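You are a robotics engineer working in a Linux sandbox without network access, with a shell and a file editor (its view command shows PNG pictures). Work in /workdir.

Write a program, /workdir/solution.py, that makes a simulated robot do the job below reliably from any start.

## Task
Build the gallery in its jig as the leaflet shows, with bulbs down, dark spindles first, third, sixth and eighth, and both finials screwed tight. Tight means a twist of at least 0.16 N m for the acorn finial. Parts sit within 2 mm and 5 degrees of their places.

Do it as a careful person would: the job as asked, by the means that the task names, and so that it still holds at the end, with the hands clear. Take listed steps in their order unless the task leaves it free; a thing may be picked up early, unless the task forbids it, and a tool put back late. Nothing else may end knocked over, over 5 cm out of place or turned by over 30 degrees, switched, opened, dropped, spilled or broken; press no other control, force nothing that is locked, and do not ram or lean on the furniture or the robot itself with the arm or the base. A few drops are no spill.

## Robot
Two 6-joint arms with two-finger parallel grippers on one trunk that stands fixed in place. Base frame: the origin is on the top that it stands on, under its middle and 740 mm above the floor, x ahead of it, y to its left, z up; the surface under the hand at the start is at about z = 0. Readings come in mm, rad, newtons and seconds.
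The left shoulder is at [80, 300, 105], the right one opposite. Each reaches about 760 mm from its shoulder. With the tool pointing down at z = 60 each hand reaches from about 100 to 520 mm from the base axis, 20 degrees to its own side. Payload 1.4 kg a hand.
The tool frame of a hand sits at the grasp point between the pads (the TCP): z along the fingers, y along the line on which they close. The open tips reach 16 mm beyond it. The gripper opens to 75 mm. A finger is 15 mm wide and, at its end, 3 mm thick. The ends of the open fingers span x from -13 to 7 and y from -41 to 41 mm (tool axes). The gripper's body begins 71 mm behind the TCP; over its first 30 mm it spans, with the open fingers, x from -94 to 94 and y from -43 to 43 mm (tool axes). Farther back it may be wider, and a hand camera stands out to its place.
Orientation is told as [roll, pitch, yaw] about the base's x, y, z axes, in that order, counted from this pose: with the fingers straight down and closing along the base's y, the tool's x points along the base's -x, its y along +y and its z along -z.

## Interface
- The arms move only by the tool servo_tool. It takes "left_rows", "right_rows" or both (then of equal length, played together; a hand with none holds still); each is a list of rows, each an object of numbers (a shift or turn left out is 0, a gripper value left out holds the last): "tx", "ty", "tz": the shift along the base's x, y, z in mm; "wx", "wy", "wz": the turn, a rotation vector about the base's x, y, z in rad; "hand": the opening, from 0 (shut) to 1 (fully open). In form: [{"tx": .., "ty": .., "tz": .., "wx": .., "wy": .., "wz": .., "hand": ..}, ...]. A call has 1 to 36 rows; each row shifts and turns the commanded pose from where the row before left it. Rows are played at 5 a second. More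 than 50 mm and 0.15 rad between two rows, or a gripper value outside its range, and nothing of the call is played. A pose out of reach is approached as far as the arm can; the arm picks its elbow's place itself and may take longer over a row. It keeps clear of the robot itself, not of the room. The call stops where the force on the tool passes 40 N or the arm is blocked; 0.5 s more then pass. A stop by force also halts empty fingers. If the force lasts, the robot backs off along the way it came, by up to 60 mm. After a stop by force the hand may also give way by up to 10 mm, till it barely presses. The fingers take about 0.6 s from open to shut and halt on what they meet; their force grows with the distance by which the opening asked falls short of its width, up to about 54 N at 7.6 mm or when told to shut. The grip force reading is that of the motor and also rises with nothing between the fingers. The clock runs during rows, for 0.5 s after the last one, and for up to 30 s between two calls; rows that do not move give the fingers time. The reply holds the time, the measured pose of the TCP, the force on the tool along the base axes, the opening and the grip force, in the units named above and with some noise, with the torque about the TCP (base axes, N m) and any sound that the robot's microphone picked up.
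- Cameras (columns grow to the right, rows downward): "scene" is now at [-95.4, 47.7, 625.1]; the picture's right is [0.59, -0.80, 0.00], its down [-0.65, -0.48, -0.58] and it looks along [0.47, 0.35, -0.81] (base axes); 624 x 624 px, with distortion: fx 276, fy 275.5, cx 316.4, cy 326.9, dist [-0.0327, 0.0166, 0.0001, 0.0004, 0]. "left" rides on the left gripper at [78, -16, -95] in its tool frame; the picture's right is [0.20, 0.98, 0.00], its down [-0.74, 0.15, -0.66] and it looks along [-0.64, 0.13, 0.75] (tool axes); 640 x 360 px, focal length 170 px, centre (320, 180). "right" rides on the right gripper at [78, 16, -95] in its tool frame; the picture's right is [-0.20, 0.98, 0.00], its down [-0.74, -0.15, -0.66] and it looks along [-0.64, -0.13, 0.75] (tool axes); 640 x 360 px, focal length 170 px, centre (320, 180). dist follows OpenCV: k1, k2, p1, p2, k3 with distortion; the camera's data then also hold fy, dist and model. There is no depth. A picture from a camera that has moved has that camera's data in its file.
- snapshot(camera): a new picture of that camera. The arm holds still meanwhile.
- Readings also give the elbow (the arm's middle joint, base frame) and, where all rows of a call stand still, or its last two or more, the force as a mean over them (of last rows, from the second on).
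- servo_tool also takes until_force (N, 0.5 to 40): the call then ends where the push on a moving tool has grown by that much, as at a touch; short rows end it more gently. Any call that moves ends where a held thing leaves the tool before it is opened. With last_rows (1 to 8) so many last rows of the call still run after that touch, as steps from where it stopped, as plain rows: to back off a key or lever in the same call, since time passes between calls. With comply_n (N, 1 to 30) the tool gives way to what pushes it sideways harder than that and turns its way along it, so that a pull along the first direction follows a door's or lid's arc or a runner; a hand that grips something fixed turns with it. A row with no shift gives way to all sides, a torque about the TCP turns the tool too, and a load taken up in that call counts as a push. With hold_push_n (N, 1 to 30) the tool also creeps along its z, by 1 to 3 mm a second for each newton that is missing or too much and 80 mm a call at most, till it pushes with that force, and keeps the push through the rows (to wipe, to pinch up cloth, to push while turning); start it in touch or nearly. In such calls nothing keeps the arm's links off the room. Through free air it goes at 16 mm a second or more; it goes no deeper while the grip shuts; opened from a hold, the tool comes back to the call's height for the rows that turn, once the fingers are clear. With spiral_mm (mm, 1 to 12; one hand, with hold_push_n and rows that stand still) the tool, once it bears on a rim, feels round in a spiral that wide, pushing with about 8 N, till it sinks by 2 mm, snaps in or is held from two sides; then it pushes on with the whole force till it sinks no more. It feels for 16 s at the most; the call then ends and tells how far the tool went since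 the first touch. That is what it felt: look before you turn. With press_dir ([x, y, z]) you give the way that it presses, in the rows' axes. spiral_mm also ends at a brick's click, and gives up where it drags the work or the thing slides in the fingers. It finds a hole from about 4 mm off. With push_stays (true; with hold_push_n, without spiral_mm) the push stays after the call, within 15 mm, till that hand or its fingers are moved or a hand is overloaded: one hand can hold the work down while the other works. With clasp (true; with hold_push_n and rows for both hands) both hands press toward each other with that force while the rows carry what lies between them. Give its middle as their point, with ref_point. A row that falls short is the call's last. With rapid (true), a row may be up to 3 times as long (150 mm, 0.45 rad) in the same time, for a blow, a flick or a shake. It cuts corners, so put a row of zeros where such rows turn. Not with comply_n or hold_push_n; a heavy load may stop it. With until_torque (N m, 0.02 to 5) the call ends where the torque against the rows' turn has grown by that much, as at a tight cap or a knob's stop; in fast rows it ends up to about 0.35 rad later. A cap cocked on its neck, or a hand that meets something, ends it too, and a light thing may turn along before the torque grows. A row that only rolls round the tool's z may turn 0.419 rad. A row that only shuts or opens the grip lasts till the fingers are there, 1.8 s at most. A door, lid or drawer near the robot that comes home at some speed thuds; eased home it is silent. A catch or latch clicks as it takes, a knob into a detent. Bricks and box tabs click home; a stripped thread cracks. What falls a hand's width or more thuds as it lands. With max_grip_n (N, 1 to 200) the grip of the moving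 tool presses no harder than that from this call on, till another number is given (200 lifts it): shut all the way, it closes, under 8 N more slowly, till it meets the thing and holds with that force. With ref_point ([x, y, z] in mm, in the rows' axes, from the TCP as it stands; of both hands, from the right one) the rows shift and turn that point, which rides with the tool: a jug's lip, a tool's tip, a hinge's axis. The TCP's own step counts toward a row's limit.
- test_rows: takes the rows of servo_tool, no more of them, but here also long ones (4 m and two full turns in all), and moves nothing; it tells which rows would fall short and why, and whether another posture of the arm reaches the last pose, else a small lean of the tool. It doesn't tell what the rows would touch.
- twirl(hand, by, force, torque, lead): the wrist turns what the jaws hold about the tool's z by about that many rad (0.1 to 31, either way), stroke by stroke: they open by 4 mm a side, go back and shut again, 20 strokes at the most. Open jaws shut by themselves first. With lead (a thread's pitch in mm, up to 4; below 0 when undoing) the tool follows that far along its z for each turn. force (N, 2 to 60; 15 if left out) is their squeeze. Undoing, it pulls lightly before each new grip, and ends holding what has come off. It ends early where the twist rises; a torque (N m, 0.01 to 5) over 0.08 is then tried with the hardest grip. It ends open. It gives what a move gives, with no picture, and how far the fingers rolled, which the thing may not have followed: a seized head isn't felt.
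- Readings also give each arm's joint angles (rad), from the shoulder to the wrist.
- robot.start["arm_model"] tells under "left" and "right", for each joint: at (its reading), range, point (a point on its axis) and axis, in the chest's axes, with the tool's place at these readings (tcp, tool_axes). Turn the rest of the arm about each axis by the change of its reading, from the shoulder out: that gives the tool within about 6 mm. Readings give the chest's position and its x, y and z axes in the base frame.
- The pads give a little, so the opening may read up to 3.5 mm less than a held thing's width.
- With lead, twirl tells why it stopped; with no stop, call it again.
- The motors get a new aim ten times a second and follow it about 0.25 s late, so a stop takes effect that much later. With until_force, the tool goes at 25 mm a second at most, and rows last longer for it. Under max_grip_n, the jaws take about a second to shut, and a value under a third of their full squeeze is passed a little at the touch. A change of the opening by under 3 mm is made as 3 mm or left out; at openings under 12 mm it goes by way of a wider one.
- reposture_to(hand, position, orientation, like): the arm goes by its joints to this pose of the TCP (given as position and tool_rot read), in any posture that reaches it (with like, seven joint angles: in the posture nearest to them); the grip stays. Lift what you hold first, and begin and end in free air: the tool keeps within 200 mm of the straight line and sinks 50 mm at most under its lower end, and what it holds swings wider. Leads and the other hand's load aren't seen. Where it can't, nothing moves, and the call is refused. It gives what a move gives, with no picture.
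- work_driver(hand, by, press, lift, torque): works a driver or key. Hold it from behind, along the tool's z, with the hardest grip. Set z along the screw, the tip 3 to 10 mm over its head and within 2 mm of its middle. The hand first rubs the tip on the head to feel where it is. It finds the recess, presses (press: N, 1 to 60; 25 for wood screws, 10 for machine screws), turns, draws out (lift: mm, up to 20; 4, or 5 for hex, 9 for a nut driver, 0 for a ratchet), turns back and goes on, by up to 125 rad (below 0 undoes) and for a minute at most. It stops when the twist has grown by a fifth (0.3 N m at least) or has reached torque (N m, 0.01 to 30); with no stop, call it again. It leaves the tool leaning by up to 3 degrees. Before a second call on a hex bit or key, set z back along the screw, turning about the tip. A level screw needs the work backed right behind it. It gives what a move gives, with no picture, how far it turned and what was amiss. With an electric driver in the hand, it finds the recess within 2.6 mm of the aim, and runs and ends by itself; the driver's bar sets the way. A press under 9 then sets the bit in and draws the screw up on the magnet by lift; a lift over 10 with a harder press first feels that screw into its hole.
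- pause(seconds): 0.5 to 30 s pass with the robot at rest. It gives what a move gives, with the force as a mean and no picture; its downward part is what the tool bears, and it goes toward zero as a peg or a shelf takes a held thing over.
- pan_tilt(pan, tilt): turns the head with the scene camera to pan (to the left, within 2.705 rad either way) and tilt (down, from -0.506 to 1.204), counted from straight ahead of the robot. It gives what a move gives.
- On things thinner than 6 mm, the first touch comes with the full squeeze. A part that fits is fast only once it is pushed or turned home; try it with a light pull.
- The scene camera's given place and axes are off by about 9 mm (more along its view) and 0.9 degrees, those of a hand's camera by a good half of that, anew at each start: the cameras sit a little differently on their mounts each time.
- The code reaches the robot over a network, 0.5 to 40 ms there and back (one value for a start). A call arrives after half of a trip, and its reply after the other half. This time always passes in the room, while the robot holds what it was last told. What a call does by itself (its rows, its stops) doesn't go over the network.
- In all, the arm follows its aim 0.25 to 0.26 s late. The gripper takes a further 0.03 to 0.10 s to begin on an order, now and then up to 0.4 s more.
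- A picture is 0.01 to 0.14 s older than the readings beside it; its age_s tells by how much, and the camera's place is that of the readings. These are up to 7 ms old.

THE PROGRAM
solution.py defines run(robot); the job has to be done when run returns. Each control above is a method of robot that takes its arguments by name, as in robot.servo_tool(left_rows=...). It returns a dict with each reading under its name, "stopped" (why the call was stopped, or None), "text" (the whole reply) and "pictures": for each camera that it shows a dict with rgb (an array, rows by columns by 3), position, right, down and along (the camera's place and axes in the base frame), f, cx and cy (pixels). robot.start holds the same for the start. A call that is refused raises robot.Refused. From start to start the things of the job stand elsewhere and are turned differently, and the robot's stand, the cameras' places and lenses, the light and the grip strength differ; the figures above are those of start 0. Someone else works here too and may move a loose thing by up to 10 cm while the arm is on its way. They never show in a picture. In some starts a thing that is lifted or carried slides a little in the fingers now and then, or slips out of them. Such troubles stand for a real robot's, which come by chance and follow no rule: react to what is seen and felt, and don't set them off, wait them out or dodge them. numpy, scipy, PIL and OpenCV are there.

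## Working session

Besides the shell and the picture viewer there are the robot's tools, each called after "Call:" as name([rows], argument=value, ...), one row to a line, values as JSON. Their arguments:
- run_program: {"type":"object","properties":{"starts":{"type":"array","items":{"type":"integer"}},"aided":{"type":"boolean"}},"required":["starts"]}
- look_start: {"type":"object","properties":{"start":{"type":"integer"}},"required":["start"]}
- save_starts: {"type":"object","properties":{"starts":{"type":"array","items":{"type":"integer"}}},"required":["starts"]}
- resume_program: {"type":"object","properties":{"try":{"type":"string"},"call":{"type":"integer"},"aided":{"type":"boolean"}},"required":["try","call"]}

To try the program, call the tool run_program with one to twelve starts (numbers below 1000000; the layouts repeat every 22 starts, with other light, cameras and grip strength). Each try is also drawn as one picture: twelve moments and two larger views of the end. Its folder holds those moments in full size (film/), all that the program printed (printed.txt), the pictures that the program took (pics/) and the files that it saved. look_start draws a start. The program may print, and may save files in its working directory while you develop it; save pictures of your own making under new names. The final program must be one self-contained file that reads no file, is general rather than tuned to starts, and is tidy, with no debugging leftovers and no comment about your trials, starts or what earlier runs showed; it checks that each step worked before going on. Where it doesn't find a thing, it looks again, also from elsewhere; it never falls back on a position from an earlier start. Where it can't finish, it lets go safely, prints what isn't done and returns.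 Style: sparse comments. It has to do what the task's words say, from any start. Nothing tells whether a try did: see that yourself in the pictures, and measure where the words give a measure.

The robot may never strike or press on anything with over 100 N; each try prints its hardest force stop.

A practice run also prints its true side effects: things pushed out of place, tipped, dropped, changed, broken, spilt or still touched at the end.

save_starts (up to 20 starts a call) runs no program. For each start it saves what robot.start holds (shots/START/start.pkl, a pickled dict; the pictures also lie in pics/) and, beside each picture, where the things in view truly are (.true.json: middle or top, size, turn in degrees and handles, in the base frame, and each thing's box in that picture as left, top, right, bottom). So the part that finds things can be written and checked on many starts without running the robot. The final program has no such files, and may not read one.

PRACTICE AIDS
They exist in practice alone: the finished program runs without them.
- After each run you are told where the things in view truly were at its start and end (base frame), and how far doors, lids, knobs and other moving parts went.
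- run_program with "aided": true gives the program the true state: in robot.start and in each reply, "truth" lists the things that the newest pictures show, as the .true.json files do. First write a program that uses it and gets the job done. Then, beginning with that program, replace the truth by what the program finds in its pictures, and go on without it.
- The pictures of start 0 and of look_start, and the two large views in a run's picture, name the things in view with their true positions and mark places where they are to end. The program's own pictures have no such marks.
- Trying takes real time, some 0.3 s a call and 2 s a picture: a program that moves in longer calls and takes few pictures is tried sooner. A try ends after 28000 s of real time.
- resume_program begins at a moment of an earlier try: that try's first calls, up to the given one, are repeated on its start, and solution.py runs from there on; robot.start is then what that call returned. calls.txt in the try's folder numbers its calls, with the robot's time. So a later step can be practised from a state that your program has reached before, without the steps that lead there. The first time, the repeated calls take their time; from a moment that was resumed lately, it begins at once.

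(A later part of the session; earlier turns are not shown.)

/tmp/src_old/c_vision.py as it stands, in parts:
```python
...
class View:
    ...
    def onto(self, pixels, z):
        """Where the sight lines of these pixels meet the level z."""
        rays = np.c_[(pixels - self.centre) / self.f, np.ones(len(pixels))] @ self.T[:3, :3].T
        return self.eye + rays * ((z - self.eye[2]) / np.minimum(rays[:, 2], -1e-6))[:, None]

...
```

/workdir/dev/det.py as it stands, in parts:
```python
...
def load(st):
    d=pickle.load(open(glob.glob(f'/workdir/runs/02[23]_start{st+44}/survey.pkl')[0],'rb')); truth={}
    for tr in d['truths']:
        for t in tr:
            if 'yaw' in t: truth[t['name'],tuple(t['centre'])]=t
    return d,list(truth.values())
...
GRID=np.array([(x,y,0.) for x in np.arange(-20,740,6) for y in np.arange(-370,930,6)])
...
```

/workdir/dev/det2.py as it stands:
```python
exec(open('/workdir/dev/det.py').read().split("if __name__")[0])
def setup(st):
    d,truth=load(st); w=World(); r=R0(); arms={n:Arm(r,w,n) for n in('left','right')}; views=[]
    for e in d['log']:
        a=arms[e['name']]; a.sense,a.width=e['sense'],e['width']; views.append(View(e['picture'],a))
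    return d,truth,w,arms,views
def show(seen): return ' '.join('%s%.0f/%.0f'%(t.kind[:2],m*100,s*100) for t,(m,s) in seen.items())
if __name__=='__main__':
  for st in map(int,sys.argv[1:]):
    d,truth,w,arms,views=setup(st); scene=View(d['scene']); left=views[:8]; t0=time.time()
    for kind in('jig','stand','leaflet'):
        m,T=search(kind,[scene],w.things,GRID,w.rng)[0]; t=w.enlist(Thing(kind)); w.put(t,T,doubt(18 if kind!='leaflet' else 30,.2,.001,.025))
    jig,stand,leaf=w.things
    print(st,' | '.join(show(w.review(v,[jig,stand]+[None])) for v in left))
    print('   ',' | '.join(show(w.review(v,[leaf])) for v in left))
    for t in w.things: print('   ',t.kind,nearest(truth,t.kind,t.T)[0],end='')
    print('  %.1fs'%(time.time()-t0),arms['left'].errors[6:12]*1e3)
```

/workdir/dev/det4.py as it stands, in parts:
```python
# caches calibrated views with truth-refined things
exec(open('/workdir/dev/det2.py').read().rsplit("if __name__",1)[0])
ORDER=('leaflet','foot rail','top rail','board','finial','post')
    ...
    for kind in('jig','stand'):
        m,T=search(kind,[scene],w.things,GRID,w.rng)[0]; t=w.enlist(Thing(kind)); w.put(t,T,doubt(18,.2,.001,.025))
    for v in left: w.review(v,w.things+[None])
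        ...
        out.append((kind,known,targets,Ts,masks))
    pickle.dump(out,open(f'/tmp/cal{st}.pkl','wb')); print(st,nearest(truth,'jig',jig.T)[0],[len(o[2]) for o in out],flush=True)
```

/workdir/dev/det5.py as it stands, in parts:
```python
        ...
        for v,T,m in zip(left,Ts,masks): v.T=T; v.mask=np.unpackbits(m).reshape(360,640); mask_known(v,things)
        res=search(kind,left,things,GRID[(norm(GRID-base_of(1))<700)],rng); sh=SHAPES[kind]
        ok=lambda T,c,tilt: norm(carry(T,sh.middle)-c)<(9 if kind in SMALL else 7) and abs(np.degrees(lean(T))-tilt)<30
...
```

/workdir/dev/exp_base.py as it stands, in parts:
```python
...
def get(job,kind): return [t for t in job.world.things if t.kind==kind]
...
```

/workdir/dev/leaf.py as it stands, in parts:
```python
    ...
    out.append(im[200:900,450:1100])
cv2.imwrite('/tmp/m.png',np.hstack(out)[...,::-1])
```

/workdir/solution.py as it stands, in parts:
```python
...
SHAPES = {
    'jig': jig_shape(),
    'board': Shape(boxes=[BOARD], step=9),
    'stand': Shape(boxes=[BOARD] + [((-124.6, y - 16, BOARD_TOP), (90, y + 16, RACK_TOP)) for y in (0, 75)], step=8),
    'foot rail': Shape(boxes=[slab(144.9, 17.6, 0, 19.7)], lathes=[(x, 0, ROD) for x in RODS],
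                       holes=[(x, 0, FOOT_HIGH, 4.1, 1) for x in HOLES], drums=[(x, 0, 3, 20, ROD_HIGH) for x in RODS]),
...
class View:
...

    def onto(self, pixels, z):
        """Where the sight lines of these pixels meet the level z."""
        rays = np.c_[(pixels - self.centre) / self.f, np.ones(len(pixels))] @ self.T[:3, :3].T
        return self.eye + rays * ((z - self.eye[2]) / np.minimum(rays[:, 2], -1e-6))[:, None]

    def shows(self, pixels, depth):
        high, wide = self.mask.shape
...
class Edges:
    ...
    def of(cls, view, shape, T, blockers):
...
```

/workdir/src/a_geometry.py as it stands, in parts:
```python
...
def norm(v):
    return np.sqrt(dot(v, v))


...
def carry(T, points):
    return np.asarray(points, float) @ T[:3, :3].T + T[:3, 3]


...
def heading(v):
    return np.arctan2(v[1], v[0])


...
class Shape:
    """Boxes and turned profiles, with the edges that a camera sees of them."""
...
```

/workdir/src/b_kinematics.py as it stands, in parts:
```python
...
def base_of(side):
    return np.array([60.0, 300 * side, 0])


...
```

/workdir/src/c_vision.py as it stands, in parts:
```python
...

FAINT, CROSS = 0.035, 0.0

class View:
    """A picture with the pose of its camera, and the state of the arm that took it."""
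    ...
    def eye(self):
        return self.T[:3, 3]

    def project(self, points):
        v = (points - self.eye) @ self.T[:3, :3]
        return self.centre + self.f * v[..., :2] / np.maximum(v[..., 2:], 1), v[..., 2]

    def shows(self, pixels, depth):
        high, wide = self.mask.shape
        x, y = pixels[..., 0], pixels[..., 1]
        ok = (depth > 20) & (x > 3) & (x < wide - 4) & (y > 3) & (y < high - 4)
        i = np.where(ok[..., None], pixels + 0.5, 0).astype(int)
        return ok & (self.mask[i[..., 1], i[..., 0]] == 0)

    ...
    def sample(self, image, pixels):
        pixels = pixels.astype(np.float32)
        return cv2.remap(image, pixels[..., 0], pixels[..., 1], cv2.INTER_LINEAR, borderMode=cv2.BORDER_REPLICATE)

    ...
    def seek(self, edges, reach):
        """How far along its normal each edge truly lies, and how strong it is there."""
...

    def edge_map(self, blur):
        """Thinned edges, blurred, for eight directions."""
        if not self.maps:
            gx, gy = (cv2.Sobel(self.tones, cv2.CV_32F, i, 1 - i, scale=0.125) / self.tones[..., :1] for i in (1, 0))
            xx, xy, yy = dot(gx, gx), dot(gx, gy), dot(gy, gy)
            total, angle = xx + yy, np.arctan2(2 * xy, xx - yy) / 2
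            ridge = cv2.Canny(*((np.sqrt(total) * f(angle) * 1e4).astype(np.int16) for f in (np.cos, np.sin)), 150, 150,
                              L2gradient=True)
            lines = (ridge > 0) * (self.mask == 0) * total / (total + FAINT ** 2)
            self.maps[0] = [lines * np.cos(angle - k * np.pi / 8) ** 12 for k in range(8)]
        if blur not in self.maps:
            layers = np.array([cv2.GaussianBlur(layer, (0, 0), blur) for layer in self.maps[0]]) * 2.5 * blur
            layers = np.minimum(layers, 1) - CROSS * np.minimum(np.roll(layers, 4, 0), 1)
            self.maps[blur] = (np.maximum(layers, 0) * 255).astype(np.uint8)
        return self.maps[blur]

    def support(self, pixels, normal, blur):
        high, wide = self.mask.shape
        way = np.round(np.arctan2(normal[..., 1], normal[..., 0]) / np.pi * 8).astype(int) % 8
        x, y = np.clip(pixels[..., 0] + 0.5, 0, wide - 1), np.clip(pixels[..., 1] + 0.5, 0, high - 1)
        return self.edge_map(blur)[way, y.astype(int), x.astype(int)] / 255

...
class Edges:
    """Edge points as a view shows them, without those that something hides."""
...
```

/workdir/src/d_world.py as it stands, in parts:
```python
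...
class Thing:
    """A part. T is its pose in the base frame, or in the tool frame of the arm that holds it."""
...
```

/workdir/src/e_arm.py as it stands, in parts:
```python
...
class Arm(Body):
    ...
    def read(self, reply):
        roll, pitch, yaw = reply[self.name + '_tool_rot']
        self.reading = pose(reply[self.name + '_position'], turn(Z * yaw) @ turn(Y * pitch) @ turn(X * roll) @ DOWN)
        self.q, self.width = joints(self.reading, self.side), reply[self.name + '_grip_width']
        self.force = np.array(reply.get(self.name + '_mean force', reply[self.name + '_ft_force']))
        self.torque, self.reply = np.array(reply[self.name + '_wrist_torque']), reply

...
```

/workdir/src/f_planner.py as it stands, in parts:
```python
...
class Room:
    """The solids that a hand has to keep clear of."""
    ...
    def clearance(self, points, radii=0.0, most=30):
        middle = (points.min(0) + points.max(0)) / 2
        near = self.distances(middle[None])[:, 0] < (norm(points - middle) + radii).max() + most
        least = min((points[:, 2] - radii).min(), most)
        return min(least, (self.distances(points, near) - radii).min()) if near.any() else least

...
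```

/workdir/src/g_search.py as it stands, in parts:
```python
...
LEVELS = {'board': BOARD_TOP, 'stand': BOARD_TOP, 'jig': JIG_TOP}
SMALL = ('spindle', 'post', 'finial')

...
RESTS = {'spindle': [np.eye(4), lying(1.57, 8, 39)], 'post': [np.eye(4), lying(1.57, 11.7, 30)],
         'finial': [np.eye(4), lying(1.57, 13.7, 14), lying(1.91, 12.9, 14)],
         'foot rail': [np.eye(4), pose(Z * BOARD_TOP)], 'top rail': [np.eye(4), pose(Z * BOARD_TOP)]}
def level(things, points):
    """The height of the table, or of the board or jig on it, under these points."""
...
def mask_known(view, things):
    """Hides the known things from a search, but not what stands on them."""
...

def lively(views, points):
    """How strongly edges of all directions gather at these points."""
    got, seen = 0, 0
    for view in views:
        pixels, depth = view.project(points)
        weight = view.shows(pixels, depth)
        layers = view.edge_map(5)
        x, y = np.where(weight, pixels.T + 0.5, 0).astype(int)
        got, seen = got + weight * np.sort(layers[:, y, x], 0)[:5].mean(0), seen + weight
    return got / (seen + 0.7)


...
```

```bash
cd /workdir && python - <<'EOF'
def sub(path,old,new,count=1):
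    s=open(path).read(); assert old in s,(path,old); open(path,'w').write(s.replace(old,new,count))
v='src/c_vision.py'
s=open(v).read(); a=s.index('    def edge_map('); b=s.index('    def support(')
s=s[:a]+'''    def lines(self):
        """The strength of the thinned edges, and the direction of their normals."""
        if 0 not in self.maps:
            gx, gy = (cv2.Sobel(self.tones, cv2.CV_32F, i, 1 - i, scale=0.125) / self.tones[..., :1] for i in (1, 0))
            xx, xy, yy = dot(gx, gx), dot(gx, gy), dot(gy, gy)
            total, angle = xx + yy, np.arctan2(*(cv2.GaussianBlur(m, (0, 0), 1) for m in (2 * xy, xx - yy))) / 2
            slope = [(np.sqrt(total) * part(angle) * 1e4).astype(np.int16) for part in (np.cos, np.sin)]
            ridge = (cv2.Canny(*slope, 150, 150, L2gradient=True) > 0) & (self.mask == 0)
            self.maps[0] = ridge * total / (total + FAINT ** 2), angle
        return self.maps[0]

    def edge_map(self, blur):
        """The edges, blurred, for eight directions."""
        if blur not in self.maps:
            strength, angle = self.lines()
            shares = [np.square(np.cos(angle - k * np.pi / 8)) for k in range(8)]
            layers = np.array([cv2.GaussianBlur(strength * cv2.pow(share, 6), (0, 0), blur) for share in shares])
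            self.maps[blur] = (np.minimum(layers * (2.5 * blur), 1) * 255).astype(np.uint8)
        return self.maps[blur]

'''+s[b:]
s=s.replace("FAINT, CROSS = 0.035, 0.0","FAINT = 0.035")
s=s.replace('''    def shows(self''','''    def onto(self, pixels, z):
        """Where the sight lines of these pixels meet the level z."""
        rays = np.c_[(pixels - self.centre) / self.f, np.ones(len(pixels))] @ self.T[:3, :3].T
        return self.eye + rays * ((z - self.eye[2]) / np.minimum(rays[:, 2], -1e-6))[:, None]

    def shows(self''')
open(v,'w').write(s)
g='src/g_search.py'
s=open(g).read(); a=s.index('def lively(')
s=s[:a]+'''def on_table(points):
    return (np.abs(points[:, :2] - TABLE.mean(0)) < np.ptp(TABLE, axis=0) / 2).all(1)


def blob_seeds(views, things, rests, wanted, rng):
    """Rows (x, y, yaw, rest) around the spots where edges of all directions gather."""
    x, y = np.meshgrid(*(np.arange(lo, hi, 5) for lo, hi in TABLE.T))
    points = np.c_[x.ravel(), y.ravel(), np.zeros(x.size)]
    points[:, 2] = level(things, points) + 18
    got, seen = 0, 0
    for view in views:
        pixels, depth = view.project(points)
        shown = view.shows(pixels, depth)
        column, row = np.where(shown, pixels.T + 0.5, 0).astype(int)
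        got, seen = got + shown * np.sort(view.edge_map(5)[:, row, column], 0)[:5].mean(0), seen + shown
    lively = (got / (seen + 0.5) * wanted(points)).astype(np.float32)
    peaks = np.nonzero(lively == cv2.dilate(lively.reshape(x.shape), np.ones((7, 7))).ravel())[0]
    peaks = peaks[np.argsort(-lively[peaks])[:PEAKS]]
    spots = np.repeat(points[peaks[lively[peaks] > 0], :2], 1500, 0)
    spots += rng.normal(size=spots.shape) * 14
    return np.c_[spots, rng.uniform(-np.pi, np.pi, len(spots)), rng.integers(len(rests), size=len(spots))]


def line_seeds(views, shape, rests, wanted, rng):
    """Rows (x, y, yaw, rest) that each lay a level edge of the shape on an edge in a picture."""
    marks, rows = shape.marks[(np.abs(shape.marks[:, 5]) < 0.01) & (shape.marks[:, 12] == Shape.RIM)], []
    for view in views:
        strength, angle = view.lines()
        row, column = np.nonzero(strength > 0.5)
        k = rng.integers(len(row), size=150000 // len(views) * (len(row) > 0))
        mark, rest = rng.choice(marks, len(k)), rng.integers(len(rests), size=len(k))
        pixels, normal, z = np.c_[column[k], row[k]], angle[row[k], column[k]], mark[:, 2] + rests[rest, 2, 3]
        a, b = view.onto(pixels, z), view.onto(pixels + np.c_[-np.sin(normal), np.cos(normal)], z)
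        yaw = heading((b - a).T) - heading(mark[:, 3:5].T) + np.pi * rng.integers(2, size=len(k))
        origin = a[:, :2] @ [1, 1j] - mark[:, :2] @ [1, 1j] * np.exp(1j * yaw)
        rows.append(np.c_[origin.real, origin.imag, yaw, rest])
    rows = np.vstack(rows)
    return rng.permutation(rows[on_table(rows) & wanted(rows)])[:40000]


def search(kind, views, things, wanted, rng):
    """Merits and poses at rest at which a shape's edges fit the views, the best first. wanted tells where to seek."""
    shape, rests, small = SHAPES[kind], np.array(RESTS.get(kind, [np.eye(4)])), kind in SMALL

    def posed(rows):
        x, y, yaw, rest = rows.T
        T = np.tile(np.eye(4), (len(rows), 1, 1))
        T[:, :2, :2] = np.moveaxis([[np.cos(yaw), -np.sin(yaw)], [np.sin(yaw), np.cos(yaw)]], 2, 0)
        T[:, :3, 3] = np.c_[x, y, level(things, rows[:, :3]) * small]
        return T @ rests[rest.astype(int)]

    def merit(rows, blur, edges):
        poses, every = posed(rows), max(1, shape.count // edges)
        got, seen = sum(view.merit(shape, poses, blur, every) for view in views)
        return got / (seen + UNSEEN)

    rows = blob_seeds(views, things, rests, wanted, rng) if small else line_seeds(views, shape, rests, wanted, rng)
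    if not len(rows):
        return []
    rows = rows[np.argsort(-merit(rows, 2 if small else 3, 70))]
    for keep, blur, mm in ((500, 2, 5), (250, 2, 4), (120, 2, 3), (70, 1, 2), (40, 1, 1.5), (30, 1, 1), (30, 1, 0.6)):
        T = posed(rows[:10 * keep])
        cells = np.c_[rows[:len(T), :2] // 14, rows[:len(T), 3], T[:, :2, 2 * small] // 0.7]
        rows = rows[np.sort(np.unique(cells, axis=0, return_index=True)[1])][:keep]
        steps = rng.normal(size=(len(rows), 24, 4)) * [mm, mm, mm / shape.radius, 0] * rng.choice((0.4, 1, 3), (24, 1))
        if not small:
            along = np.c_[np.cos(rows[:, 2]), np.sin(rows[:, 2])][:, None]
            steps[:, 16:] = 0
            steps[:, 16:, :2] = along * rng.normal(size=(len(rows), 8, 1)) * 10 * mm
        steps[:, 0] = 0
        tries = rows[:, None] + steps
        merits = merit(tries.reshape(-1, 4), blur, 70 if keep > 70 else 200).reshape(len(rows), -1)
        order = np.argsort(-merits.max(1))
        rows = tries[order, merits.argmax(1)[order]]
    room, inner = Room([(t.shape, t.T) for t in things]), shape.middle + (shape.cloud[::3] - shape.middle) * 0.8
    return [(m, T) for m, T in zip(merits.max(1)[order], posed(rows)) if room.clearance(carry(T, inner)) > -1]


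'''
s=s.replace("SMALL = (","TABLE = np.array([(-60, -370), (740, 930)])\nPEAKS, UNSEEN = 40, 0.2\nSMALL = (")
open(g,'w').write(s)
for f in('dev/det4.py','dev/det2.py','dev/det3.py'): 
    s=open(f).read().replace('w.things,GRID,','w.things,on_table,'); open(f,'w').write(s)
sub('dev/det5.py','GRID[(norm(GRID-base_of(1))<700)]','lambda p:norm(p[:,:2]-base_of(1)[:2])<700')
EOF
time (timeout 500 python dev/det5.py "" rail,board,post,finial 0 1 2 4 6 7 > /tmp/a.txt 2>&1 & timeout 500 python dev/det5.py "" rail,board,post,finial 10 16 17 18 20 8 > /tmp/b.txt 2>&1; wait); cat /tmp/a.txt /tmp/b.txt
```

```text
foot rail 0:51/31 1:49/30 2:49/32 4:48/32 6:44/32 7:44/29
top rail 0:45/35 1:52/36 2:60/41 4:55/37 6:54/39 7:50/35
board 0:51/41 1:55/35 2:62/43 4:52/36 6:54/35 7:54/40
finial 0:45/43 0L:51/43 1:54/43 1:45/43 2L:40/41! 2:52/47 4:45/45! 4:46/45 6L:33/38! 6:48/42 7L:39/45! 7L:40/42!
post 0:39/35 0:39/35 1:44/33 1L:29/33! 2:41/39 2L:37/39! 4L:29/29! 4:41/29 6:37/29 6:44/29 7L:0/33! 7:44/33
foot rail 10:51/30 16:52/36 17:42/29 18:50/32 20:49/32 8:48/26
top rail 10:55/39 16:51/39 17:41/33 18:49/46 20:50/40 8:52/41
board 10:54/37 16:51/38 17:57/46 18:58/45 20:52/37 8:51/37
finial 10:58/42 10:49/42 16L:0/39! 16:56/41 17:44/40 17:46/40 18:56/47 18:48/44 20L:35/39! 20:54/41 8:48/43 8:46/43
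post 10L:31/41! 10:44/41 16:37/38! 16:44/38 17:0/38! 17:46/38 18:49/37 18L:30/37! 20:42/33 20:39/33 8:35/34 8:42/34
real	1m41.107s
user	3m15.933s
sys	0m1.021s
```

```bash
cd /workdir && cat > dev/det6.py <<'EOF'
exec(open('/workdir/dev/det2.py').read().rsplit("if __name__",1)[0])
def crops(views,kind,T,n=3,k=4,h=24):
    sh=SHAPES[kind]; c=carry(T,sh.middle); out=[]
    for v in sorted(views,key=lambda v:norm(v.eye-c)):
        p,d=v.project(c)
        if len(out)<n and v.shows(p,d):
            x,y=p.astype(int); im=np.pad(v.rgb,((h,h),(h,h),(0,0)))[y:y+2*h,x:x+2*h]; im=cv2.resize(im,None,fx=k,fy=k,interpolation=cv2.INTER_CUBIC)
            for q in Edges.of(v,sh,T,[]).pixels: cv2.circle(im,tuple(((q-[x-h,y-h]+.5)*k).astype(int)),1,(0,255,255),-1)
            out.append(im[::-1,::-1])
    return np.hstack(out+[np.zeros((2*h*k,2*h*k,3),np.uint8)]*(n-len(out))).copy()
if __name__=='__main__':
  rows=[]
  for arg in sys.argv[1:]:
    st,kd=arg.split(':'); st=int(st)
    d,truth=load(st); left=[View(e['picture']) for e in d['log'][:8]]; rng=np.random.default_rng(st)
    for kind,known,targets,Ts,masks in pickle.load(open(f'/tmp/cal{st}.pkl','rb')):
        if kind!=kd: continue
        things=[]
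        for k,T in known: t=Thing(k); t.T=T; things.append(t)
        for v,T,m in zip(left,Ts,masks): v.T=T; v.mask=np.unpackbits(m).reshape(360,640); mask_known(v,things)
        res=search(kind,left,things,lambda p:norm(p[:,:2]-base_of(1)[:2])<700,rng); sh=SHAPES[kind]; picked=[]; ims=[]
        for m,T in res:
            c=carry(T,sh.middle)
            if len(picked)<5 and all(norm(c-p)>25 for p in picked):
                picked.append(c); im=crops(left,kind,T,2); e=min(norm(c-t[0]) for t in targets)
                cv2.putText(im,'%s %.2f (%.0f,%.0f) e%.0f'%(arg,m,c[0],c[1],e),(3,14),0,.5,(255,0,255),2); ims.append(im)
        rows.append(np.hstack(ims+[ims[0]*0]*(5-len(ims))))
  cv2.imwrite('/tmp/m.png',np.vstack(rows)[...,::-1])
EOF
python dev/det6.py 2:finial 7:finial 16:finial 1:post 7:post 10:post 17:post
```

```text
(no output)
```

View /tmp/m.png

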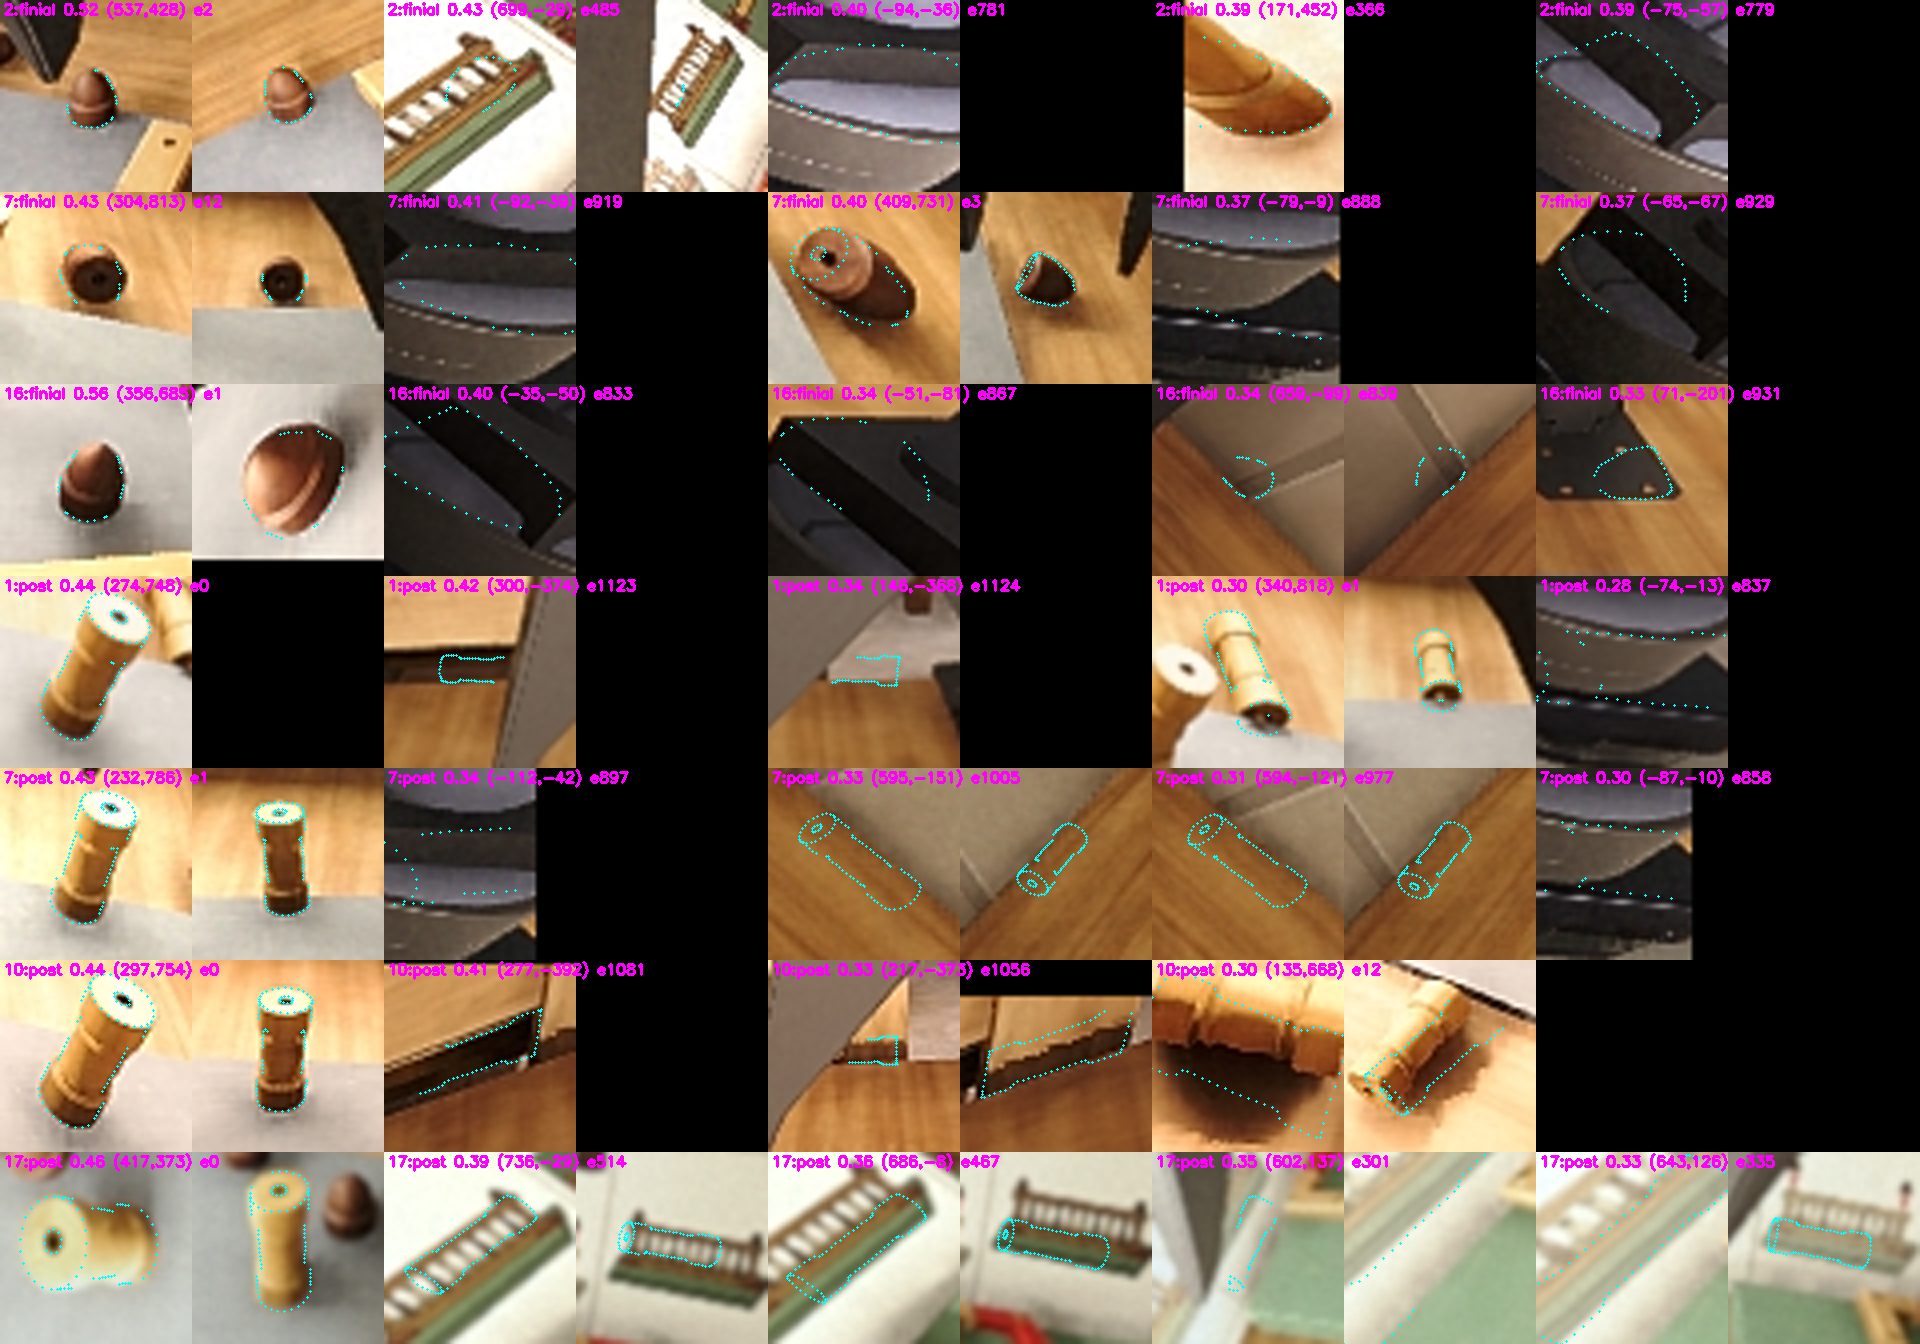

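```bash
cd /workdir && cat > dev/col.py <<'EOF'
exec(open('/workdir/dev/det2.py').read().rsplit("if __name__",1)[0])
S={}
for st in range(22):
    d,truth=load(st); left=[View(e['picture']) for e in d['log'][:8]]; C=pickle.load(open(f'/tmp/cal{st}.pkl','rb'))
    kind,known,targets,Ts,masks=C[-1]
    for v,T,m in zip(left,Ts,masks): v.T=T; v.mask=np.unpackbits(m).reshape(360,640)
    pts=[('post',c) for c,_ in targets]+[('finial',c) for c,_ in C[-2][2]]+[('spindle%d'%(k%2),carry(T,(0,0,55))) for k,T in enumerate(T for kk,T in known if kk=='spindle')]
    L={}
    for k,c in pts:
        got=[]
        for v in left:
            p,dp=v.project(c)
            if v.shows(p,dp): got.append(v.sample(v.tones,p[None,None])[0,0])
        if got:
            g=np.array(got); f=np.median(np.c_[g[:,0],g[:,1]/g[:,0],g[:,2]/g[:,0]],0); S.setdefault(k,[]).append(f); L.setdefault(k,[]).append(f[0])
    a,b=sorted((L['spindle0'],L['spindle1']),key=np.mean); print('%d:%.2f'%(st,min(b)/max(a)),end=' ')
print()
for k,v in S.items(): v=np.array(v); print(k,len(v),np.percentile(v,[0,5,50,95,100],axis=0).T.round(2).tolist())
EOF
python dev/col.py
```

```text
0:1.76 1:1.63 2:1.56 3:1.65 4:1.53 5:1.78 6:1.54 7:1.73 8:1.55 9:1.57 10:1.43 11:1.39 12:1.57 13:1.34 14:1.60 15:1.63 16:1.76 17:1.51 18:1.66 19:1.69 20:1.65 21:1.52 
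post 43 [[97.9, 104.8, 124.5, 251.74, 269.38], [0.04, 0.11, 0.6, 0.68, 0.79], [0.19, 0.26, 0.57, 0.61, 0.64]]
finial 44 [[64.15, 81.57, 107.8, 148.31, 168.41], [0.39, 0.42, 0.55, 0.61, 0.64], [0.26, 0.34, 0.39, 0.44, 0.45]]
spindle0 87 [[186.67, 201.46, 243.02, 268.85, 284.28], [0.01, 0.05, 0.13, 0.2, 0.26], [0.07, 0.12, 0.19, 0.26, 0.29]]
spindle1 87 [[86.02, 94.62, 115.74, 148.98, 161.64], [0.4, 0.49, 0.55, 0.63, 0.69], [0.34, 0.36, 0.42, 0.46, 0.48]]
```

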